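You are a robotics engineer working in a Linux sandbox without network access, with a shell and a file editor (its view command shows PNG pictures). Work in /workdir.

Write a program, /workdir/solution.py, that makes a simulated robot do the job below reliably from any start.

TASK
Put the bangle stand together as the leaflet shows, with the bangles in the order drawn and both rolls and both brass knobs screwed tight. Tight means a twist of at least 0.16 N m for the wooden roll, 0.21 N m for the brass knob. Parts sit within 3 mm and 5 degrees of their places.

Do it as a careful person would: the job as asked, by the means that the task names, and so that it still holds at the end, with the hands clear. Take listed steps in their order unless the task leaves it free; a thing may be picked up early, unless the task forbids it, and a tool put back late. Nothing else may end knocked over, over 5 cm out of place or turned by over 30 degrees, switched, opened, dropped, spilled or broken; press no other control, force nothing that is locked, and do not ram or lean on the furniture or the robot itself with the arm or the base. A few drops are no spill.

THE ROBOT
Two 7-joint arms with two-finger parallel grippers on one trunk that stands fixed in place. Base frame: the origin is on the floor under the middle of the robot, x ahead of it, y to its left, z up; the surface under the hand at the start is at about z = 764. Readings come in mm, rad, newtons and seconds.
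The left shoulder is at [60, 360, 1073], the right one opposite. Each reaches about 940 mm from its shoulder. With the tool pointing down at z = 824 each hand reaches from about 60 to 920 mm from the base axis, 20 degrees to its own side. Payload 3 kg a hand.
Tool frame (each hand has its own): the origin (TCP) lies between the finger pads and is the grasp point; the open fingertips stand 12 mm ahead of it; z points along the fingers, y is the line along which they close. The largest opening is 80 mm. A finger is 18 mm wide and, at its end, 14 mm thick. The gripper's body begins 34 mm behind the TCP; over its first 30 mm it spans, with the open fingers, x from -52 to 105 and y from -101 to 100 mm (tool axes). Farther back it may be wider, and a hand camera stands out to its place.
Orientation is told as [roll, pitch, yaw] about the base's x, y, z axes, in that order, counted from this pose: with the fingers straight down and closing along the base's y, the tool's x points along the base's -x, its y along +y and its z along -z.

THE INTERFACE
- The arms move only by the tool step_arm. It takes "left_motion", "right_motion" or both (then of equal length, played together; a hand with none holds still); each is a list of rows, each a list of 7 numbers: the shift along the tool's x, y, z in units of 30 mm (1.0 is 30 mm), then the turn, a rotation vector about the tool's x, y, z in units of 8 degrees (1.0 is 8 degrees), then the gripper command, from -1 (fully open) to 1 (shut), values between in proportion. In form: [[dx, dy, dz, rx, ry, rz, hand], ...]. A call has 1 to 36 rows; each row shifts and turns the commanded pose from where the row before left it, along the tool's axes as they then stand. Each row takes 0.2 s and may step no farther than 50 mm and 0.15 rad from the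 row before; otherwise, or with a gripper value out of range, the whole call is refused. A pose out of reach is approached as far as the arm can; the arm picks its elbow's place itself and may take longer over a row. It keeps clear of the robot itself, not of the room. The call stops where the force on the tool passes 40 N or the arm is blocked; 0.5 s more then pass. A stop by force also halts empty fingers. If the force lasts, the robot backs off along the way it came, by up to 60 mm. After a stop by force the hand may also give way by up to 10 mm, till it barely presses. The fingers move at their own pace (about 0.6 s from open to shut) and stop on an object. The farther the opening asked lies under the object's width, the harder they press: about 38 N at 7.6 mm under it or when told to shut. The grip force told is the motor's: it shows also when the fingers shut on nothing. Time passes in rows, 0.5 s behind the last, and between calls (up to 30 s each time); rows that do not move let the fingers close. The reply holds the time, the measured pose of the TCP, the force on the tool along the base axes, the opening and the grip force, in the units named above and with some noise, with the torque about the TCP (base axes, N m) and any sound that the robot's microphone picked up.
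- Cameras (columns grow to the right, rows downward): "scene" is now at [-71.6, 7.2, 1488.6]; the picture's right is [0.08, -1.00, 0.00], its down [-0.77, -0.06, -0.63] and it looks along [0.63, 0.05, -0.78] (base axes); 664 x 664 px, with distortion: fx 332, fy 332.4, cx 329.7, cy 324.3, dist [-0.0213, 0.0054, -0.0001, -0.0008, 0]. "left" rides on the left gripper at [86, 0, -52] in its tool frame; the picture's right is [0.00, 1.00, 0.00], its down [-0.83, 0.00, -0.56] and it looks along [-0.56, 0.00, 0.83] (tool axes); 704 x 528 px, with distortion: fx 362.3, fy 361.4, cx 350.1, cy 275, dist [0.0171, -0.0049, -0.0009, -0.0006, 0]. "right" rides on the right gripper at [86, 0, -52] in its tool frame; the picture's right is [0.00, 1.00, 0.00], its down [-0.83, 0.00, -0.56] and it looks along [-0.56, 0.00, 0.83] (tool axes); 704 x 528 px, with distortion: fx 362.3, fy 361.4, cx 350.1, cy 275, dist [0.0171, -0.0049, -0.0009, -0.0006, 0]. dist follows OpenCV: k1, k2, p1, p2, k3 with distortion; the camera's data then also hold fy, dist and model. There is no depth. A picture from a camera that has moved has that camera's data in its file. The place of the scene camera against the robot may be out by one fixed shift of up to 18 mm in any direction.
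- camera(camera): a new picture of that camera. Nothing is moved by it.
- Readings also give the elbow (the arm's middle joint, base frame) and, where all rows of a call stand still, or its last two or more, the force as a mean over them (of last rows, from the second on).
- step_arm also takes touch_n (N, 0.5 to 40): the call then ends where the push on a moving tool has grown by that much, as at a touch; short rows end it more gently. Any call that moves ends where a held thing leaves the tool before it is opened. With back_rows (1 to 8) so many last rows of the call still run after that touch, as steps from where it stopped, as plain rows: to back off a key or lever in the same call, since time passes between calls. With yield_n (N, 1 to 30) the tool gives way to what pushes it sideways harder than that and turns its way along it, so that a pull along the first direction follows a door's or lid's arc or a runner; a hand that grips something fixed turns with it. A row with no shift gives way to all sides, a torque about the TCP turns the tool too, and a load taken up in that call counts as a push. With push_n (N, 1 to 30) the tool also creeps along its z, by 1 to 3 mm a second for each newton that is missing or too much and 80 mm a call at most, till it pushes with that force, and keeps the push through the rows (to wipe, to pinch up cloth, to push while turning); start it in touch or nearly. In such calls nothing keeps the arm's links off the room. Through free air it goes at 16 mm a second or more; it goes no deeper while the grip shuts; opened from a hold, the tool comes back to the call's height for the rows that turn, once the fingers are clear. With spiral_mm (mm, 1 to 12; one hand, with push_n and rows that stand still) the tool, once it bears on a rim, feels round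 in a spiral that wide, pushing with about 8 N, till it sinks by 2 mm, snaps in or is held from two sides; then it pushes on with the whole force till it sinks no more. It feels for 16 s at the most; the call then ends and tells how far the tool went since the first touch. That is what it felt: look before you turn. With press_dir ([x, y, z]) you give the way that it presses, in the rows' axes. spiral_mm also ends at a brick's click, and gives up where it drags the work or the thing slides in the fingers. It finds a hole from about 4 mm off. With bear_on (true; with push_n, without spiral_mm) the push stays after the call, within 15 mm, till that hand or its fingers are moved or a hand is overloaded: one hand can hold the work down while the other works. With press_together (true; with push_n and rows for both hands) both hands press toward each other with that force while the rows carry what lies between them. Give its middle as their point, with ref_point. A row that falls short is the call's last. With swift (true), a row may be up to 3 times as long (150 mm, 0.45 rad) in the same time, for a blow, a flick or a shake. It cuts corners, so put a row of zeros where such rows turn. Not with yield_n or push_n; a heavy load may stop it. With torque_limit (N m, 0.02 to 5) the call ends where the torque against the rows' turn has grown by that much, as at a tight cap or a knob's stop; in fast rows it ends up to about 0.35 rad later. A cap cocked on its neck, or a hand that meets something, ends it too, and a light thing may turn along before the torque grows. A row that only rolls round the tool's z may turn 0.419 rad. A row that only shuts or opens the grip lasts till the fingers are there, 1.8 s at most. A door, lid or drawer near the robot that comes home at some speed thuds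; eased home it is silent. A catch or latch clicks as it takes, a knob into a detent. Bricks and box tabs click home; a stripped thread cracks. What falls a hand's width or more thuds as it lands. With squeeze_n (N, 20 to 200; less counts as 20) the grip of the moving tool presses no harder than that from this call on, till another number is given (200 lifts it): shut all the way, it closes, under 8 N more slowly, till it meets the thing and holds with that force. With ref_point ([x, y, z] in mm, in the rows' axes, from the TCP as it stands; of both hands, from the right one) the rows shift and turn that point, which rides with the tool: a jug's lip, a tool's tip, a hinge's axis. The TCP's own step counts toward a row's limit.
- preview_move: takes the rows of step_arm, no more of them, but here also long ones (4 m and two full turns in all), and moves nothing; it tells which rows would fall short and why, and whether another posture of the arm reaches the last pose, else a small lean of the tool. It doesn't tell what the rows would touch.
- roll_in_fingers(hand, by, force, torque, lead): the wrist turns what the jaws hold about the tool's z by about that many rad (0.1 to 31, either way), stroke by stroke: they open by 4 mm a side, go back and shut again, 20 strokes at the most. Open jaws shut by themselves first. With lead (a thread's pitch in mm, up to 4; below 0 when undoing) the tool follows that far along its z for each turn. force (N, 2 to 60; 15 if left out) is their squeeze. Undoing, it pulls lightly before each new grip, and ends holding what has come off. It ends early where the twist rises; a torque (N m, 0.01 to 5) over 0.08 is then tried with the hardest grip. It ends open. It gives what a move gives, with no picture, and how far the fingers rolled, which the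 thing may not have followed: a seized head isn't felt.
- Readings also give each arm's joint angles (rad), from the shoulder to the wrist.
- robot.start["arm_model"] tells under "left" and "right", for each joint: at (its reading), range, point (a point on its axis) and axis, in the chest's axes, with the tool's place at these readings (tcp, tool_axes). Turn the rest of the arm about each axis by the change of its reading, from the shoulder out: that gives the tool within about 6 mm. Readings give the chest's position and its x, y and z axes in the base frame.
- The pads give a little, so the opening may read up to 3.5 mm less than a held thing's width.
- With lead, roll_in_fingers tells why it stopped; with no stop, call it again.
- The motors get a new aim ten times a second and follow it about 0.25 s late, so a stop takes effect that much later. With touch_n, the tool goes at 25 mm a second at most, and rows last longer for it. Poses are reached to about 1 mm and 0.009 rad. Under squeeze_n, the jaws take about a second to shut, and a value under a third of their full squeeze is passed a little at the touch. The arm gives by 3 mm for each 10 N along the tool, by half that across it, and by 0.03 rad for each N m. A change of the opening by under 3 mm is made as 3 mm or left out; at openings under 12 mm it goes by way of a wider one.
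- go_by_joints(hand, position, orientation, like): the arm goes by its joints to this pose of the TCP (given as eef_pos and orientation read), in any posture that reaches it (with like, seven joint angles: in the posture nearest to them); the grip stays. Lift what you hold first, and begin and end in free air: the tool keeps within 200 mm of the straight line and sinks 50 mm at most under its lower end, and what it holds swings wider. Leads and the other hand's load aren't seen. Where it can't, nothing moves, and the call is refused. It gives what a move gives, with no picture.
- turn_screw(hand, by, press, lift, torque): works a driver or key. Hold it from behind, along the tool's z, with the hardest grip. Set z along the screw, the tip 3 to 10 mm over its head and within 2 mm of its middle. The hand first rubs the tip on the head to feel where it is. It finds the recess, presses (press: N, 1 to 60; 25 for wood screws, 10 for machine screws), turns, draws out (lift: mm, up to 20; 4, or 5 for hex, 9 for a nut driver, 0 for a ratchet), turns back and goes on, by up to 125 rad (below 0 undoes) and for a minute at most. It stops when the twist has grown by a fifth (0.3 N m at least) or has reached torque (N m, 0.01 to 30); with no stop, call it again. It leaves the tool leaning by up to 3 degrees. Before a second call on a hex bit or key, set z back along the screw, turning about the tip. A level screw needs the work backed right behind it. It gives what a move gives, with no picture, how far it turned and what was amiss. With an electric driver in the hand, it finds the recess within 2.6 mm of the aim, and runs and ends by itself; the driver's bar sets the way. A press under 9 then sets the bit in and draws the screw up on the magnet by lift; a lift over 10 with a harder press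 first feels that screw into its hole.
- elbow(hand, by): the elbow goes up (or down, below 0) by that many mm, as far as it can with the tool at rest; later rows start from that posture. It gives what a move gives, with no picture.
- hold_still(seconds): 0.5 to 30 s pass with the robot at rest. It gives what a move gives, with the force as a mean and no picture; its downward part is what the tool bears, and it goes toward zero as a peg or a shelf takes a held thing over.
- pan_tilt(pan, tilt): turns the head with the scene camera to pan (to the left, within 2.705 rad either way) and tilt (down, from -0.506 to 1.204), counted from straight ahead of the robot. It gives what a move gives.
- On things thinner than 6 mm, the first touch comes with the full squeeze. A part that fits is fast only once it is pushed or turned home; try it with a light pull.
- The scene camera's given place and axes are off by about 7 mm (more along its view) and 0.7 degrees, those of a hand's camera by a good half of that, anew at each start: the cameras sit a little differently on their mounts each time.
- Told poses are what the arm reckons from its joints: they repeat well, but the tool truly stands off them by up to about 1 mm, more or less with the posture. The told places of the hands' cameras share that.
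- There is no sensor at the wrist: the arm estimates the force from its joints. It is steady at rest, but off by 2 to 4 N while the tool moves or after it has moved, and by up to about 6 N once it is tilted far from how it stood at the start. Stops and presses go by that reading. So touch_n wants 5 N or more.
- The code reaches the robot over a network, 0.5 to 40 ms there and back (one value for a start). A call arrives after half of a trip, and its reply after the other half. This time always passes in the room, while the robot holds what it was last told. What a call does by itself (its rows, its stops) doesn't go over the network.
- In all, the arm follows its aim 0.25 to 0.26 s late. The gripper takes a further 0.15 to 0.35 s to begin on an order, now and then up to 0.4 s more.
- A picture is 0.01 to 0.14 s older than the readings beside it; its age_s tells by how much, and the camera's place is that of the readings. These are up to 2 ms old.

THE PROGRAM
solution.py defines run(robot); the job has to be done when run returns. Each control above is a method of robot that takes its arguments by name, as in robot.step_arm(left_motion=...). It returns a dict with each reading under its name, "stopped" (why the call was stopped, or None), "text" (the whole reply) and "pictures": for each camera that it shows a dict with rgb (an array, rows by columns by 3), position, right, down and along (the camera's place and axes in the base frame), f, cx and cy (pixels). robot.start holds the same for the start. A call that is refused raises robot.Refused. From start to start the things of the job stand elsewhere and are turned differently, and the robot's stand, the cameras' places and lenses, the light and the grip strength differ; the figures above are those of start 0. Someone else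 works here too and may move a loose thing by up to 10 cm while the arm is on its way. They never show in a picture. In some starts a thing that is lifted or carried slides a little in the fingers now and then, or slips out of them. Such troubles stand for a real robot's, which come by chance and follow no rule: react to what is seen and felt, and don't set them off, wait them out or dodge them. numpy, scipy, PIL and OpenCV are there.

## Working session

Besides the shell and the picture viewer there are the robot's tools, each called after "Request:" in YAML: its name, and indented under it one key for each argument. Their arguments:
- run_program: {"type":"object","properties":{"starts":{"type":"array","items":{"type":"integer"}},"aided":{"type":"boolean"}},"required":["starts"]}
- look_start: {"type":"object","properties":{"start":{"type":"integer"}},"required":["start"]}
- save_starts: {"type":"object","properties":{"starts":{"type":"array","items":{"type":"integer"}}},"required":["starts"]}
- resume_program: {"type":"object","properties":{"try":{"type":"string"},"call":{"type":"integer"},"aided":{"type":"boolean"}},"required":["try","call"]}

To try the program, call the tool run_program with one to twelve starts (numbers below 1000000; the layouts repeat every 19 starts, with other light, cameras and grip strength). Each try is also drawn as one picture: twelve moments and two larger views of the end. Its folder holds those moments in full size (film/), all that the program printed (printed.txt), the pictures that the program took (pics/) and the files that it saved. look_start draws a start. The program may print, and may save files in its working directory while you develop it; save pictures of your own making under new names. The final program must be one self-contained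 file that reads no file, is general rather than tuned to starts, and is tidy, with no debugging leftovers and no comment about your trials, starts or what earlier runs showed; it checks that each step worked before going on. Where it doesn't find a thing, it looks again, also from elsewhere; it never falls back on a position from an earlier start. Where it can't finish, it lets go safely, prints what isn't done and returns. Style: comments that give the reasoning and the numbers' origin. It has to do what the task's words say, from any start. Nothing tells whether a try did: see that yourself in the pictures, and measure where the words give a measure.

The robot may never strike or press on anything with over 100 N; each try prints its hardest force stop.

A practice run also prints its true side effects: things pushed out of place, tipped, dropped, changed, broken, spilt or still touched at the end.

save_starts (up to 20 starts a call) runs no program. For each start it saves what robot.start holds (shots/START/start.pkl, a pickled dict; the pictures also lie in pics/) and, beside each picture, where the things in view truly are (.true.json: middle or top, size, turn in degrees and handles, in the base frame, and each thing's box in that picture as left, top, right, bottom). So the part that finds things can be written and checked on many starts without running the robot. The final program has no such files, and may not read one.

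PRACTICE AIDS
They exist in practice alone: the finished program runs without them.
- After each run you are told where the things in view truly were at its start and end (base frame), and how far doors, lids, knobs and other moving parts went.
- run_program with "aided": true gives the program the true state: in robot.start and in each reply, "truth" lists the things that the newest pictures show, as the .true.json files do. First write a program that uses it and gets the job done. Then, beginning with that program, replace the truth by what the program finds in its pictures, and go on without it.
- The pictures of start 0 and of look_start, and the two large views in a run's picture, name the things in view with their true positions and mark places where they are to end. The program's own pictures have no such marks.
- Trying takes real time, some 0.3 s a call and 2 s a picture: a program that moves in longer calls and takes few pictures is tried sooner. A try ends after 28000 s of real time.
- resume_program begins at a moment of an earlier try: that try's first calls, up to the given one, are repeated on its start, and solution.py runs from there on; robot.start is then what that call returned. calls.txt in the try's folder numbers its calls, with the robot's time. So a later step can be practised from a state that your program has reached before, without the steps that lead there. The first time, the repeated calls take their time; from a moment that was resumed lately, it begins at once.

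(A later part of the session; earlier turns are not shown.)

```bash
cd /workdir; ls; ls dev; wc -l dev/*.py; grep -E "SEATED|PINCH|TWIST|ONSTAND|STEP|DONE" runs/013_start26/log.txt | cut -c1-260
```

```text
dev
pics
runs
shots
solution.py
start0
v
a_geo.py
b_shapes.py
build.sh
c_fit.py
cal.pkl
cal1.py
cal2.py
calf.pkl
cam.py
d_see.py
dims.py
dims2.py
e_arm.py
ed.py
ex1.py
ex2.py
ex3.py
ex4.py
ex5.py
ex6.py
ex7.py
ex8.py
f_plan.py
g_job.py
lay.py
lg
lib0.py
lib1.py
mont.py
off.py
old1
old2
resume.txt
rv.py
sq.py
t1.py
t10.py
t11.py
t12.py
t13.py
t14.py
t15.py
t2.py
t3.py
t4.py
t5.py
t6.py
t7.py
t8.py
t9.py
z_dev.py
   171 dev/a_geo.py
    75 dev/b_shapes.py
   211 dev/c_fit.py
    29 dev/cal1.py
    29 dev/cal2.py
     7 dev/cam.py
   241 dev/d_see.py
    32 dev/dims.py
    27 dev/dims2.py
   188 dev/e_arm.py
     9 dev/ed.py
    18 dev/ex1.py
    29 dev/ex2.py
    15 dev/ex3.py
    27 dev/ex4.py
    74 dev/ex5.py
    51 dev/ex6.py
    36 dev/ex7.py
    34 dev/ex8.py
   176 dev/f_plan.py
   591 dev/g_job.py
    17 dev/lay.py
    61 dev/lib0.py
    51 dev/lib1.py
    15 dev/mont.py
    38 dev/off.py
    13 dev/rv.py
    13 dev/sq.py
    11 dev/t1.py
    11 dev/t10.py
    12 dev/t11.py
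    10 dev/t12.py
    20 dev/t13.py
    55 dev/t14.py
    25 dev/t15.py
     8 dev/t2.py
    18 dev/t3.py
    24 dev/t4.py
    12 dev/t5.py
    22 dev/t6.py
    20 dev/t7.py
    26 dev/t8.py
    11 dev/t9.py
    91 dev/z_dev.py
  2654 total
[0 0] STEP red bangle left real 1
[3 536]   SEATED red bangle [4.4, -1.4, 0.1] true [5.0, -1.0]
[3 536]  ONSTAND red bangle [4.4, -1.4, 0.1] lean0.0 screwed0.00
[4 536]  PINCHPLAN right -30
[8 542]   SEATED red bangle [5.5, -1.9, 0.1] true [5.0, -1.0]
[8 542]  PINCH [603.3, -19.8, 792.9] 5.5
[18 552]   SEATED red bangle [-2.9, 1.8, 0.0] true [-3.1, 1.9]
[18 552]  PINCH [611.4, -24.1, 792.8] -3.5
[31 564]   SEATED red bangle [-1.1, 1.1, -0.0] true [-2.1, 1.9]
[31 564] DONE base@[610.1, -82.9, 789.0] lean0.2 err[0.1, 2.1, -0.0] tilt0 yaw-94.0 | red bangle@[613.1, -24.9, 800.0] lean0.2 err[2.1, 0.1, -0.0] tilt0 yaw-48.0
[31 564] STEP blue bangle right real 80
[57 594]   SEATED blue bangle [0.6, -1.8, -0.0] true [0.1, -2.0]
[57 594]  ONSTAND blue bangle [0.6, -1.8, -0.0] lean0.0 screwed0.00
[59 597]  PINCHPLAN left 30
[63 606]   SEATED blue bangle [0.6, -2.3, 0.0] true [0.1, -2.0]
[63 606]  PINCH [606.4, -143.2, 793.8] -0.6
[74 617]   SEATED blue bangle [0.2, 0.3, 0.0] true [0.0, 0.0]
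[74 617] DONE base@[609.6, -85.5, 789.8] lean0.1 err[-0.4, -0.5, 0.8] tilt0 yaw-94.0 | blue bangle@[606.0, -143.4, 800.8] lean0.1 err[-0.0, -0.4, 0.8] tilt0 yaw-159.0
[74 617] STEP yellow bangle left real 195
[97 653]   SEATED yellow bangle [1.0, 0.0, 0.0] true [0.9, 1.1]
[97 653]  ONSTAND yellow bangle [1.0, 0.0, 0.0] lean0.0 screwed0.00
[97 653] DONE base@[610.1, -84.6, 788.5] lean0.2 err[0.1, 0.4, -0.5] tilt0 yaw-94.0 | yellow bangle@[613.3, -26.6, 813.4] lean0.2 err[-0.7, -0.6, -0.6] tilt0 yaw-42.0
[97 653] STEP white bangle right real 262
[121 678]   SEATED white bangle [1.8, 0.5, 0.1] true [1.9, 1.1]
[121 678]  ONSTAND white bangle [1.8, 0.5, 0.1] lean0.0 screwed0.00
[124 682]  PINCHPLAN left 30
[128 690]   SEATED white bangle [1.4, 0.6, 0.4] true [1.9, 1.1]
[128 690]   SEATED blue bangle None true [0.0, 0.0]
[128 690]  PINCH [606.5, -143.1, 793.9] 0.0
[141 702]   SEATED white bangle [0.8, 1.1, 0.2] true [0.9, 1.1]
[141 702]   SEATED blue bangle None true [-1.1, 0.9]
[141 702] DONE base@[610.2, -85.1, 790.0] lean0.2 err[0.2, -0.1, 1.0] tilt0 yaw-94.0 | white bangle@[606.5, -143.0, 814.9] lean0.2 err[-0.5, -1.0, 0.9] tilt0 yaw-114.0
[141 702] STEP green bangle left real 368
[172 742]   SEATED green bangle [1.0, 0.5, -0.2] true [1.0, 0.1]
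[172 742]  ONSTAND green bangle [1.0, 0.5, -0.2] lean0.0 screwed0.00
[172 742] DONE base@[610.3, -84.6, 788.8] lean0.1 err[0.3, 0.4, -0.2] tilt0 yaw-94.0 | green bangle@[613.2, -26.6, 827.7] lean0.1 err[-0.8, 0.4, -0.3] tilt0 yaw-91.0
[172 742] STEP purple bangle right real 452
[197 774]   SEATED purple bangle [0.3, -2.8, -0.1] true [0.1, -2.0]
[197 774]  ONSTAND purple bangle [0.3, -2.8, -0.1] lean0.0 screwed0.00
[198 774]  PINCHPLAN left 30
[202 780]   SEATED purple bangle [0.4, -2.1, 0.0] true [0.1, -2.0]
[202 780]   SEATED white bangle [0.6, 1.7, 0.0] true [0.9, 1.1]
[202 780]   SEATED blue bangle None true [-1.1, 0.9]
[202 780]  PINCH [606.2, -142.5, 792.2] 0.0
[212 790]   SEATED purple bangle [2.4, -0.8, 0.0] true [2.1, -0.9]
[212 790]   SEATED white bangle [-2.1, -1.3, -0.0] true [1.9, 1.1]
[212 790]   SEATED blue bangle None true [0.0, 0.0]
[212 790]  PINCH [606.5, -142.4, 806.0] -2.5
[223 801]   SEATED purple bangle [4.2, 2.1, 0.0] true [3.9, 2.2]
[223 801]   SEATED white bangle None true [4.9, 2.3]
[223 801]   SEATED blue bangle None true [0.0, 0.0]
[223 801]  PINCH [606.4, -142.5, 820.4] 4.7
[235 812]   SEATED purple bangle [0.1, 0.0, 0.0] true [0.0, 0.0]
[235 812]   SEATED white bangle [-2.0, -1.1, 0.0] true [4.9, 2.3]
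[235 812]   SEATED blue bangle None true [0.0, 0.0]
[235 812]  PINCH [606.5, -142.5, 806.4] -2.3
[246 823]   SEATED purple bangle [0.5, 0.3, 0.0] true [1.0, 0.1]
[246 823]   SEATED white bangle [-2.0, -1.0, 0.0] true [4.8, 3.3]
[246 823]   SEATED blue bangle None true [0.0, 0.0]
[246 823]  PINCH [606.9, -142.7, 806.4] -2.2
[256 834]   SEATED purple bangle [2.3, 0.4, 0.1] true [3.0, 0.2]
[256 834]   SEATED white bangle [-2.1, -1.0, -0.0] true [4.9, 2.3]
[256 834]   SEATED blue bangle None true [0.0, 0.0]
[256 834]  PINCH [606.8, -142.8, 820.4] 2.2
[266 844]   SEATED purple bangle [0.2, -0.2, 0.0] true [0.0, 0.0]
[266 844]   SEATED white bangle [-2.0, -1.1, 0.0] true [4.9, 2.3]
[266 844]   SEATED blue bangle None true [0.0, 0.0]
[266 844] DONE base@[610.1, -84.9, 788.3] lean0.2 err[0.1, 0.1, -0.7] tilt0 yaw-93.0 | purple bangle@[606.5, -142.9, 827.1] lean0.2 err[0.5, 0.1, -0.9] tilt0 yaw-179.0
[266 844] STEP bar top real 690
[289 876]  ONSTAND bar [0.7, -0.1, -0.2] lean0.1 screwed0.00
[289 876] DONE base@[610.4, -83.6, 788.0] lean0.2 err[0.4, 1.4, -1.0] tilt0 yaw-93.0 | bar@[610.1, -83.6, 864.0] lean0.2 err[0.1, 1.4, -1.0] tilt0 yaw86.0
[289 876] STEP knob left real 756
[320 919]  ONSTAND knob [0.8, 1.1, 5.1] lean0.2 screwed4.53
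[330 933]  ONSTAND knob [0.8, 0.7, 4.4] lean0.1 screwed8.91
[340 946]  ONSTAND knob [0.6, 0.6, 3.8] lean0.0 screwed13.30
[350 960]  ONSTAND knob [0.9, 0.2, 3.1] lean0.2 screwed17.71
[359 975]  ONSTAND knob [0.8, 0.9, 1.9] lean0.2 screwed22.13
[368 987]  ONSTAND knob [0.7, 0.5, 1.4] lean0.2 screwed26.53
[378 1001]  ONSTAND knob [0.6, 0.6, 0.3] lean0.1 screwed30.93
[387 1014]  ONSTAND knob [1.3, 0.2, 0.5] lean0.2 screwed35.33
[397 1027]  ONSTAND knob [0.2, -0.6, 0.6] lean0.2 screwed37.66
[408 1042]  TWIST 0.35 zero 0.09
[412 1044]  ONSTAND knob [-0.2, -0.2, -0.5] lean0.1 screwed37.87
[412 1044] DONE base@[605.9, -79.4, 787.3] lean0.2 err[-0.1, -0.4, -1.7] tilt0 yaw-91.0 | knob@[607.3, -21.4, 879.9] lean0.2 err[0.3, -0.4, -2.1] tilt0 yaw-27.0
```

```bash
cd /workdir/dev; cat g_job.py
```

```text
# ---------------------------------------------------------------- the job

Step = collections.namedtuple('Step', 'name where seat')


def steps_of_leaflet():
    """The leaflet's steps, with each part's seat in the base's frame."""
    sides = {'left': STUD_Y, 'right': -STUD_Y}
    bangles = [('red', 'blue'), ('yellow', 'white'), ('green', 'purple')]
    layers = [(('roll', 'roll'), BASE_HEIGHT)] + [
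        ([f'{colour} bangle' for colour in pair], BASE_HEIGHT + layer * BANGLE_HEIGHT) for layer, pair in enumerate(bangles)]
    steps = [Step(name, side, pose((0, sides[side], z))) for names, z in layers for name, side in zip(names, sides)]
    return (steps + [Step('bar', 'top', pose((BASE_HEIGHT + ROLL_BODY) * Z))]
            + [Step('knob', side, pose((0, y, BASE_HEIGHT + ROLL_BODY + BAR_HEIGHT))) for side, y in sides.items()])


UPRIGHT, LYING = np.eye(4), on_its_side(0, 0)
# The twists that the task asks for (N m), and what is added for the error of the arm's torque reading.
TIGHT, TWIST_DOUBT = {'roll': 0.16, 'knob': 0.21}, 0.1
# The fingers sink by up to 3 mm under the push; from this height they touch neither stud nor bar.
SCREW_HEIGHT = {'roll': 60.5, 'knob': 17}
# A stroke runs between these rolls of the wrist, which keep 0.65 rad from the last joint's ends.
STROKE = 2.2
# A part drops onto its stud until the threads meet: four turns before it is home for a roll, six for a knob.
THREAD_ANGLE = {'roll': 8 * np.pi, 'knob': 12 * np.pi}
# To take a bangle on the stand the hand leans 66 degrees, its TCP 2.5 mm short of the roll's axis and
# 16 mm over the bangle's underside. Palm and fingertips then keep about 4 mm from roll and base.
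PINCH = pointing_down((-2.5, 0, 16), np.pi, 66 * DEG)
STAND_OFF = shifted(PINCH, (-80, 0, 30))
# The pictures measure a bangle's place to about 1 mm; this keeps it safely within the 3 mm allowed.
CENTRED = 1.6


class Job:
    def __init__(self, robot):
        self.robot, self.room = robot, Room()
        self.arms = [Arm(robot, 'left'), Arm(robot, 'right')]
        self.surveys = 0
        # How far the pending part has been screwed.
        self.screwed = 0
        # Where the base stood at first, and a part that was let go on the stand but not seen there.
        self.home = self.missed = None

    # ------------------------------------------------------------ moving and looking

    def travel(self, arm, goal):
        self.make_room_for(arm)
        for corner in Planner(self.room, arm.held).way(arm, arm.aim, goal, arm.hold if arm.held else None):
            arm.go(corner)

    def park(self, arm):
        if mismatch(arm.tool, arm.rest)[0] > 20:
            corners = [raised(arm.aim, max(0, arm.rest[2, 3] - arm.aim[2, 3])), arm.rest]
            if self.room.board:
                corners = Planner(self.room).way(arm, arm.aim, arm.rest)
            for corner in corners:
                arm.go(corner)

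    def make_room_for(self, arm):
        self.park(self.arms[self.arms[0] is arm])

    def survey(self):
        """Each hand looks down on its half of the table and ahead to the back, from other places each time."""
        x, y = self.room.board.middle[:2] if self.room.board else (640, -20)
        dx, dy = [(0, 0), (-60, 50), (30, -70)][self.surveys % 3]
        self.surveys += 1
        views = []
        for arm in self.arms:
            self.park(arm)
        for arm in self.arms:
            arm.fingers(80)
            for ahead, aside, pitch in ((x - 55, 215, 34), (min(x + 95, 700), 170, 12)):
                arm.go(pointing_down((min(ahead + dx, 710), y + arm.side * (aside + dy), 1080), 0, pitch * DEG))
                views.append(arm.look())
            arm.go(arm.rest)
        if not self.room.take_in(views):
            raise Trouble('the base is not in sight')
        if self.home is None or apart(self.home, self.room.base.frame) > 40:
            self.home = self.room.base.frame

    def inspect(self, arm, part):
        """Looks at a loose part and its neighbours from just above."""
        view, name, before = arm.look(), part.name, part.frame
        # A lying part may have rolled a little.
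        for shift in (4, 11):
            part.frame = before
            if (self.room.refine(part, [view], shift, 5) > (0.6 if part.kind == 'bar' else 0.45)
                    and self.room.name_by_hue(part, [view]) > 0.25 and part.name == name):
                break
        else:
            raise Trouble(f'the {name} is not where it was')
        for other in self.room.loose:
            if other is not part and np.linalg.norm(other.middle - part.middle) < 120:
                before = other.frame
                if not view.inside(view.project(other.cloud)).all() or self.room.refine(other, [view], 3, 3) < 0.5:
                    other.frame = before

    def see_held(self, arm, view):
        """Finds how the part lies in the fingers, which leave it free to slide and to swing about their line."""
        for error in ((2.5, 0.4, 2.5, 0.7, 4, 0.7), (8, 0.5, 8, 1, 14, 1)):
            frame, score = fit(arm.held.shape, view.tool @ arm.hold, [view], error, view.tool)
            if score > 0.45:
                arm.hold = inverse(view.tool) @ frame
                return True
        return False

    def see_stand(self, arm, view, about=None):
        """Finds the stand anew; it may have been turned clockwise about a stud that was screwed on."""
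        held = [(arm.held.shape, view.tool @ arm.hold, 1.5)] if arm.held else []
        best = None, 0
        for angle in [0] if about is None else np.arange(0, -90, -6) * DEG:
            result = self.room.fit_stand(spun(self.room.base.frame, angle, about), [view], 3.5, held)
            best = max(best, result, key=lambda each: each[1])
            if best[1] > 0.5 and angle < 0:
                break
        if best[1] < SEEN:
            raise Trouble('the stand is not where it was')
        self.room.move_stand(best[0])

    # ------------------------------------------------------------ fetching a part

    def over_seat(self, arm, part, hold, step):
        """The spin at which the part best goes on its seat, and the cost of that for the arm."""
        seat, back = self.room.base.frame @ step.seat, inverse(hold)

        def cost(spin):
            tool = raised(seat @ pose(turn=spin * Z), self.clear_height(step)) @ back
            if part.kind in TIGHT:
                return arm.strain(arm.upright(tool[:3, 3], 0)) + abs(arm.split(tool)[2] - STROKE) / 10
            return arm.strain(tool) + abs(arm.split(tool)[2]) / 20

        return min((cost(spin), spin) for spin in np.arange(0, 360, 180 if part.kind == 'bar' else 5) * DEG)[::-1]

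    @staticmethod
    def clear_height(step):
        """How far over its seat a part is 18 mm clear of the stud that it goes on."""
        return BASE_HEIGHT + (BASE_STUD if step.name == 'roll' else ROLL_LENGTH) - step.seat[2, 3] + 18

    def plan_direct(self, part, step):
        """A grip in which the part can go straight on to its seat."""
        seat = raised(self.room.base.frame @ step.seat, self.clear_height(step))
        onward = {arm: 2 * arm.strain(arm.upright(seat[:3, 3] + GRIP_HEIGHTS[part.kind][0] * Z, 0)) for arm in self.arms}
        picks = Planner(self.room, part).picks(self.arms, lambda arm, grip: onward[arm] if grip.fitting else np.inf)
        for _, (arm, grip) in itertools.islice(picks, 8):
            spin, cost = self.over_seat(arm, part, grip.hold, step)
            self.make_room_for(arm)
            hover = raised(grip.tool, HOVER)
            if cost < np.inf and arm.reaches([hover, grip.tool, hover, seat @ pose(turn=spin * Z) @ inverse(grip.hold)]):
                return Plan(arm, part, grip, None)
        return None

    def plan_move(self, part, step, stance):
        """A grip in which the part can be set down at a free spot, upright or lying."""
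        planner = Planner(self.room, part)

        def tilt_after(_, grip):
            angle = abs(np.pi - lean(grip.hold) - lean(stance))
            return angle / 2 if angle < 62 * DEG else np.inf

        spots, previews = None, 0
        for _, (arm, grip) in itertools.islice(planner.picks(self.arms, tilt_after), 25):
            spots = spots or planner.spots(self.arms, self.room.base.frame @ step.seat, stance)
            places = [place for _, place in itertools.islice(planner.places(arm, grip.hold, grip.width, spots), 2)]
            if places and previews < 10:
                self.make_room_for(arm)
                previews += 1
                there = [raised(grip.tool, HOVER), grip.tool, raised(grip.tool, HOVER)]
                if arm.reaches(there) and any(arm.reaches(there + [raised(place, HOVER), place]) for place in places):
                    return Plan(arm, part, grip, stance)
        return None

    def plans(self, step, begun):
        """Ways to get on with a step, the shortest first (None where there is no such way)."""
        base = self.room.base.frame
        parts = sorted((part for part in self.room.loose if part.name == step.name),
                       key=lambda part: (part not in begun, part.middle @ base[:3, 1] * -np.sign(step.seat[1, 3])))
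        if not parts:
            raise Trouble(f'no {step.name} is in sight')
        for part in parts:
            yield self.plan_direct(part, step)
            yield self.plan_move(part, step, UPRIGHT)
            if lean(part.frame) > 1:
                yield self.plan_move(part, step, LYING)
        # No finger fits beside the part: its neighbours have to go first.
        distances = {other: np.linalg.norm(other.middle - parts[0].middle) for other in self.room.loose}
        for other in sorted(distances, key=distances.get)[1:]:
            if distances[other] < 130 and other not in begun:
                yield self.plan_move(other, step, LYING if 1 < lean(other.frame) < 2 else UPRIGHT)

    def fetch(self, step):
        """Gets the step's part straight into a hand that reaches its seat, by way of free spots if need be."""
        inspected, begun = None, []
        for _ in range(14):
            plan = next(filter(None, self.plans(step, begun)), None)
            if not plan:
                raise Trouble(f'no grip fits the {step.name}')
            arm, part, grip, stance = plan
            known = part is inspected and apart(arm.tool, grip.tool) < 40
            if arm.opening != grip.opening:
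                arm.fingers(grip.opening)
            self.travel(arm, raised(grip.tool, HOVER))
            if not known:
                self.inspect(arm, part)
                inspected = part
                continue
            self.take(arm, part, grip)
            if stance is None:
                return arm
            self.set_down(arm, step, stance)
            inspected, begun = None, begun + [part]
        raise Trouble(f'the {step.name} does not get nearer to its seat')

    def take(self, arm, part, grip):
        left = arm.lower(HOVER)
        if 0 < left < 3:
            arm.go(raised(arm.tool, 1.5))
        if left >= 3 or not arm.grip(grip.width):
            arm.fingers(grip.opening)
            arm.go(raised(grip.tool, HOVER))
            raise Trouble(f'the fingers did not get the {part.name}')
        self.room.loose.remove(part)
        arm.held, arm.hold, arm.taken = part, grip.hold, grip
        arm.go(raised(grip.tool, 35))

    def set_down(self, arm, step, stance):
        """Sets the held part down at a free spot or, if there is none, where it came from."""
        part, width = arm.held, arm.taken.width
        self.see_held(arm, arm.look())
        planner = Planner(self.room, part)
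        spots = planner.spots(self.arms, self.room.base.frame @ step.seat, stance)
        places = (tool for _, tool in itertools.islice(planner.places(arm, arm.hold, width, spots), 12))
        tool = next((tool for tool in places if arm.reaches([raised(tool, HOVER), tool])), arm.taken.tool)
        before = arm.hold
        self.travel(arm, raised(tool, 30))
        if self.see_held(arm, arm.look()) and mismatch(before, arm.hold)[1] < 25 * DEG:
            tool = tool @ before @ inverse(arm.hold)
            arm.go(raised(tool, 30))
        if arm.lower(34) > 12:
            arm.go(raised(tool, 40))
            raise Trouble(f'something is in the way of the {part.name}')
        part.frame = arm.tool @ arm.hold
        part.frame = self.room.rested(part)
        if stance is LYING:
            # Fingers that stay close for a moment keep the part from rolling away.
            arm.release(width - 8)
            arm.wait()
        arm.release(width)
        self.room.loose.append(part)
        arm.go(raised(arm.tool, HOVER))

    # ------------------------------------------------------------ fitting a part

    def line_up(self, arm, step):
        """Brings the held part straight over its seat, by what one picture shows of both.

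        Gives the pose that the tool would have with the part on its seat.
        """
        part, height = arm.held, self.clear_height(step)
        spin = pose(turn=self.over_seat(arm, part, arm.hold, step)[0] * Z)

        def seated():
            return self.room.base.frame @ step.seat @ spin @ inverse(arm.hold)

        def lookout():
            # Straight over its seat the bar would hide both studs from the camera.
            return raised(seated(), height) @ pose(-40 * X * (part.kind == 'bar'))

        for _ in range(4):
            self.travel(arm, lookout())
            view = arm.look()
            if not self.see_held(arm, view):
                raise Trouble(f'the {part.name} cannot be made out in the fingers')
            tcp = inverse(arm.hold)[:3, 3] - GRIP_HEIGHTS[part.kind][0] * Z
            if arm.hold[2, 2] > -np.cos(10 * DEG) or np.hypot(*tcp[:2]) > (20 if part.kind == 'bar' else 6) or not -2.5 < tcp[2] < 8:
                raise Trouble(f'the {part.name} has slid in the fingers')
            self.see_stand(arm, view)
            if np.less(mismatch(arm.tool, lookout()), (3, 0.04)).all():
                return seated()
        raise Trouble(f'the {part.name} does not come into line')

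    def come_down(self, arm, step, depth):
        """Lines the held part up and lowers it until it touches, or to a depth under its stud's tip.

        Gives how far it is then over its seat, and the tool's pose for the seat.
        """
        seated, tip = self.line_up(arm, step), self.clear_height(step) - 18
        arm.settle(raised(seated, tip + 4))
        arm.lower(4 + depth)
        return arm.tool[2, 3] - seated[2, 3], seated

    def let_go_on_stand(self, arm, step, height=0):
        part = arm.held
        arm.release(arm.taken.width)
        part.frame = raised(self.room.base.frame @ step.seat, height)
        self.room.built.append(part)
        self.room.pending = part

    def put_on(self, step):
        """Fetches the step's part and leaves it on the stand."""
        arm = self.fetch(step)
        part, tip = arm.held, self.clear_height(step) - 18
        for attempt in range(4):
            if part.kind == 'bangle':
                # The palm would meet the stud, so the bangle falls the last 2 to 4 cm, guided by the roll.
                depth = 29 + GRIP_HEIGHTS['bangle'][0]
                height, seated = self.come_down(arm, step, depth)
                if height < tip - depth + 3:
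                    return self.let_go_on_stand(arm, step)
            elif part.kind == 'bar':
                height, seated = self.come_down(arm, step, tip + 3)
                if height < 2:
                    return self.let_go_on_stand(arm, step)
            else:
                height, seated = self.come_down(arm, step, tip)
                arm.play([arm.aim] * 4, push_n=10)
                if arm.tool[2, 3] - seated[2, 3] > tip - 3.5 and attempt:
                    arm.play([arm.aim] * 4, push_n=10, spiral_mm=3)
                height = arm.tool[2, 3] - seated[2, 3]
                if height <= tip - 3.5:
                    return self.start_thread(arm, step, height)
            arm.go(raised(arm.tool, tip + 18 - height))
        raise Trouble(f'the {part.name} does not go onto its stud')

    def start_thread(self, arm, step, height):
        """Makes the first stroke in the grip that brought the part, about the part's own axis."""
        axis, start = (arm.tool @ arm.hold)[:3, 3], arm.split(arm.tool)[2]
        part, arm.held = arm.held, None
        arm.play([spun(arm.aim, -angle, axis) for angle in np.arange(0.135, start + STROKE, 0.135)], push_n=10)
        self.screwed = start - arm.split(arm.tool)[2]
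        arm.held = part
        self.let_go_on_stand(arm, step, height)

    def see_seated(self, part, seat, view):
        """Finds a part of the stand near its seat. Gives its pose in the seat's frame, or None."""
        seat = self.room.base.frame @ seat
        guess = raised(seat, np.clip(part.frame[2, 3] - seat[2, 3], 0, 6))
        # A bangle can only lie flat on what is under it, but up to 5.5 mm off the axis.
        error = (2.5, 2.5, 0.3, 0.1, 0.1, 0.1) if part.kind == 'bangle' else (1, 1, 2, 0.7, 0.7, 0.5)
        frame, score = fit(part.shape, guess, [view], error, others=self.room.occluders(part))
        if score < SEEN:
            return None
        part.frame = frame
        return inverse(seat) @ frame

    def see_pending(self, arm, step):
        """Looks at the pending part, if need be also from farther back. Gives its pose in its seat's frame."""
        part, start = self.room.pending, arm.aim
        for aside in (0, 30, -30):
            if aside:
                arm.go(raised(start, 30))
                arm.go(raised(start, 30) @ pose(aside * Y))
            view = arm.look()
            self.see_stand(arm, view, part.frame[:3, 3] if part.kind in TIGHT else None)
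            place = self.see_seated(part, step.seat, view)
            if place is not None and self.room.name_by_hue(Part(part.kind, part.frame), [view]) > 0.2:
                if aside:
                    arm.go(raised(start, 30))
                    arm.go(start)
                return place
        self.room.built.remove(part)
        self.missed, self.room.pending = part, None
        raise Trouble(f'the {part.name} is not on its seat')

    def arm_for(self, place):
        """The arm that is at a place already, or else the one that reaches it more easily."""
        return min(self.arms, key=lambda arm: arm.strain(arm.upright(place, 0)) - (apart(arm.tool, pose(place)) < 30))

    # ------------------------------------------------------------ screwing

    def stroke(self, arm, kind):
        """Turns the gripped part as far as the wrist goes, slowly near the thread's end, and opens the fingers.

        If it met resistance, gives the torque reading of the open hand, else None. That reading drifts
        as the arm moves, so the twist has to be counted from a zero taken in the same pose.
        """
        start, stop = arm.split(arm.tool)[2], None
        fast = min(start + STROKE, THREAD_ANGLE[kind] - 0.6 - self.screwed)
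        if fast > 0.1:
            stop = arm.play(arm.rolled(fast, 0.41), push_n=15, torque_limit=0.3)
        for _ in range(4):
            left = arm.split(arm.tool)[2] + STROKE
            if not stop and left > 0.3:
                stop = arm.play(arm.rolled(min(left, 1.4), 0.04), push_n=18, torque_limit=0.3)
        self.screwed += start - arm.split(arm.tool)[2]
        arm.release(WIDTH[kind])
        if not stop:
            return None
        arm.wait()
        return arm.torque

    def twist(self, arm, kind, zero):
        """Twists the gripped part against its stop, a little at a time, and gives the twist that it took.

        The hand presses the stand onto the board, where friction holds it up to about 0.55 N m.
        Beyond that the whole stand turns along, so the thread cannot be stripped.
        """
        for _ in range(8):
            arm.play(arm.rolled(0.03, 1) * 4, push_n=20)
            self.screwed += 0.03
            if arm.torque - zero > TIGHT[kind] + 1.5 * TWIST_DOUBT:
                break
        twist = arm.torque
        arm.release(WIDTH[kind])
        arm.wait()
        return twist - (zero + arm.torque) / 2

    def tighten(self, step):
        """Screws the pending part home, stroke by stroke, looking at it before each new grip."""
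        part, twist, zero = self.room.pending, 0, None
        width, grip_height = WIDTH[part.kind], SCREW_HEIGHT[part.kind]
        arm = self.arm_for(part.frame[:3, 3] + grip_height * Z)
        if apart(arm.tool, part.frame) > 8:
            arm.fingers(opening_for(width))
            self.travel(arm, arm.upright(part.frame[:3, 3] + (grip_height + 50) * Z, STROKE))
        for _ in range(22):
            tight, roll = twist >= TIGHT[part.kind] + TWIST_DOUBT, arm.split(arm.tool)[2]
            arm.go(arm.upright([*arm.tool[:2, 3], max(arm.tool[2, 3], part.frame[2, 3] + grip_height + 10)], roll))
            if not tight and zero is None and roll < STROKE - 0.3:
                arm.play(arm.rolled(roll - STROKE, 0.41))
            place = self.see_pending(arm, step)
            if tight:
                if place[2, 3] > 2.5:
                    raise Trouble(f'the {part.name} is stuck above its seat')
                print(f'The {step.where} {part.name} took a twist of {twist:.2f} N m.')
                return
            arm.go(arm.upright(part.frame[:3, 3] + (grip_height - min(place[2, 3], 0)) * Z, arm.split(arm.tool)[2]))
            if not arm.grip(width):
                arm.release(width)
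                raise Trouble(f'the fingers did not get the {part.name} on its stud')
            if zero is None:
                # The strokes make the stand creep; drawing it back bit by bit keeps it in its place.
                back = (self.home @ step.seat - part.frame)[:3, 3] * [1, 1, 0]
                if np.linalg.norm(back) > 5:
                    arm.play([shifted(arm.aim, 4 * unit(back))])
                zero = self.stroke(arm, part.kind)
            else:
                twist, zero = self.twist(arm, part.kind, zero), None
        raise Trouble(f'the {part.name} does not get tight')

    # ------------------------------------------------------------ centring the bangles

    def plan_pinch(self, seat):
        """The arm for taking the bangles over a seat from the robot's side, and a turn to suit the room."""
        planner, options = Planner(self.room), []
        loose = np.vstack([self.room.clutter] + [part.cloud for part in self.room.loose])
        for angle, arm in itertools.product((0, 15, 30, 75, 90), self.arms):
            # Turned toward the stand's end, the palm swings away from the other roll.
            turn = pose(turn=-np.sign(seat[1, 3]) * angle * DEG * Z)
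            tools = [self.room.base.frame @ seat @ turn @ each for each in (STAND_OFF, PINCH)]
            room = min(box_distance(apply(inverse(tool), loose), hand_boxes(80)) for tool in tools)
            cost = angle / 30 + max(map(arm.strain, tools)) + ramp(-room, -3, 0) + mismatch(arm.tool, tools[0])[0] / 1000
            options.append((cost, arm, turn, tools))
        for cost, arm, turn, tools in sorted(options, key=lambda each: each[0]):
            if cost < np.inf:
                self.make_room_for(arm)
                if arm.reaches(planner.way(arm, arm.aim, tools[0]) + tools[1:]):
                    return arm, turn
        raise Trouble('no arm reaches round the bangles')

    def shift_bangle(self, arm, frame, ahead):
        """Takes a bangle that lies so far ahead of the frame (along its x), and moves it onto the frame.

        Across that line the closing fingers centre it by themselves.
        """
        forward = frame[:3, 0]
        tool = shifted(frame @ PINCH, min(ahead, 0) * forward)
        near = shifted(tool, 6 * Z - 32 * forward)
        arm.go(near)
        try:
            if arm.play(arm.path(near, tool, 4), touch_n=8) or not arm.grip(WIDTH['bangle']):
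                raise Trouble('the fingers did not get round a bangle')
            gripped = (arm.tool - frame @ PINCH)[:3, 3] @ forward
            arm.settle(shifted(frame @ PINCH, (gripped - ahead) * forward + 0.5 * Z))
        finally:
            arm.fingers(80)
            arm.go(near)

    def centre(self, step):
        """Looks at the bangles on a roll and centres those that lie aside, the lowest first."""
        stack = [(part, done.seat) for part, done in zip(self.room.built, steps_of_leaflet())
                 if part.kind == 'bangle' and done.where == step.where]
        arm, turn = self.plan_pinch(stack[0][1])
        arm.fingers(80)
        stand_off = self.room.base.frame @ stack[0][1] @ turn @ STAND_OFF
        self.travel(arm, stand_off)
        shifts, correction = [], 0
        while True:
            view = arm.look()
            self.see_stand(arm, view)
            places = [self.see_seated(part, seat, view) for part, seat in stack[::-1]][::-1]
            offsets = [None if place is None else (inverse(turn) @ place)[:2, 3] for place in places]
            if shifts and offsets[shifts[-1]] is not None:
                # What is left across the fingers is the error of the camera's mount.
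                correction = np.clip(correction - offsets[shifts[-1]][1], -2.5, 2.5)
            aside = [layer for layer, offset in enumerate(offsets) if shifts.count(layer) < 3
                     and (layer not in shifts if offset is None else np.hypot(*offset) > CENTRED)]
            if not aside:
                break
            layer = aside[0]
            shifts.append(layer)
            frame = self.room.base.frame @ stack[layer][1] @ turn @ pose(correction * Y)
            self.shift_bangle(arm, frame, 0 if offsets[layer] is None else np.clip(offsets[layer][0], -5.5, 5.5))
            arm.go(stand_off)
            for part, seat in stack[layer:]:
                part.frame = self.room.base.frame @ seat
        for (part, _), offset in zip(stack, offsets):
            if offset is not None and np.hypot(*offset) > 3:
                raise Trouble(f'the {part.name} stays {np.hypot(*offset):.1f} mm off its place')

    # ------------------------------------------------------------ the whole

    def do(self, step):
        if step.name == 'last look':
            return self.centre(step)
        if not self.room.pending:
            self.put_on(step)
        part = self.room.pending
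        if part.kind in TIGHT:
            self.tighten(step)
        else:
            above = (self.room.base.frame @ step.seat)[:3, 3] + (self.clear_height(step) + 5) * Z
            arm = self.arm_for(above)
            self.travel(arm, pose([*arm.tool[:2, 3], above[2]], arm.tool[:3, :3])
                        if apart(arm.tool, pose(above)) < 25 else arm.upright(above, 0))
            place = self.see_pending(arm, step)
            if place[2, 3] > 2.5:
                raise Trouble(f'the {part.name} is stuck above its seat')
            if part.kind == 'bangle' and np.hypot(*place[:2, 3]) > CENTRED:
                self.centre(step)
        part.frame, self.room.pending = self.room.base.frame @ step.seat, None

    def empty_hands(self, step):
        for arm in self.arms:
            if arm.held:
                upright = (arm.tool @ arm.hold)[2, 2] > 0.7 or arm.held.kind in ('bangle', 'bar')
                self.set_down(arm, step, UPRIGHT if upright else LYING)
            elif arm.squeeze > 4:
                arm.fingers(80)

    def start_afresh(self, steps):
        """Empties the hands and finds everything anew."""
        self.empty_hands(steps[0])
        self.survey()
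        part, self.missed = self.missed, None
        if part:
            # A part that was not seen on its seat but lies nowhere else must be there after all.
            part.frame = self.room.base.frame @ steps[0].seat
            self.room.loose = [other for other in self.room.loose if apart(other.frame, part.frame) > 10]
            if sum(other.name == part.name for other in self.room.loose) < sum(step.name == part.name for step in steps):
                self.room.built.append(part)
                self.room.pending = part

    def leave(self, steps):
        """Sets down what is still in a hand and takes the hands out of the way."""
        try:
            if steps:
                self.empty_hands(steps[0])
        except Trouble as trouble:
            print(f'Letting go where the hand is, as {trouble}.')
        for arm in self.arms:
            try:
                if arm.held:
                    arm.lower(arm.tool[2, 3] - TABLE_Z)
                    arm.release(arm.taken.width)
                    arm.go(raised(arm.tool, HOVER))
                self.park(arm)
            except Trouble as trouble:
                print(f'The {arm.name} hand is not at rest, as {trouble}.')

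    def run(self):
        steps, failures, fresh = steps_of_leaflet(), 0, False
        steps += [Step('last look', step.where, step.seat) for step in steps[-2:]]
        while steps and failures < 7:
            try:
                if not fresh:
                    self.start_afresh(steps)
                    fresh = True
                self.do(steps[0])
                steps, failures = steps[1:], 0
            except Trouble as trouble:
                print(f'Trying again, as {trouble}.')
                failures, fresh = failures + 1, False
        self.leave(steps)
        if steps:
            print('Not done:', ', '.join(f'{step.where} {step.name}' for step in steps))


def run(robot):
    Job(robot).run()
```

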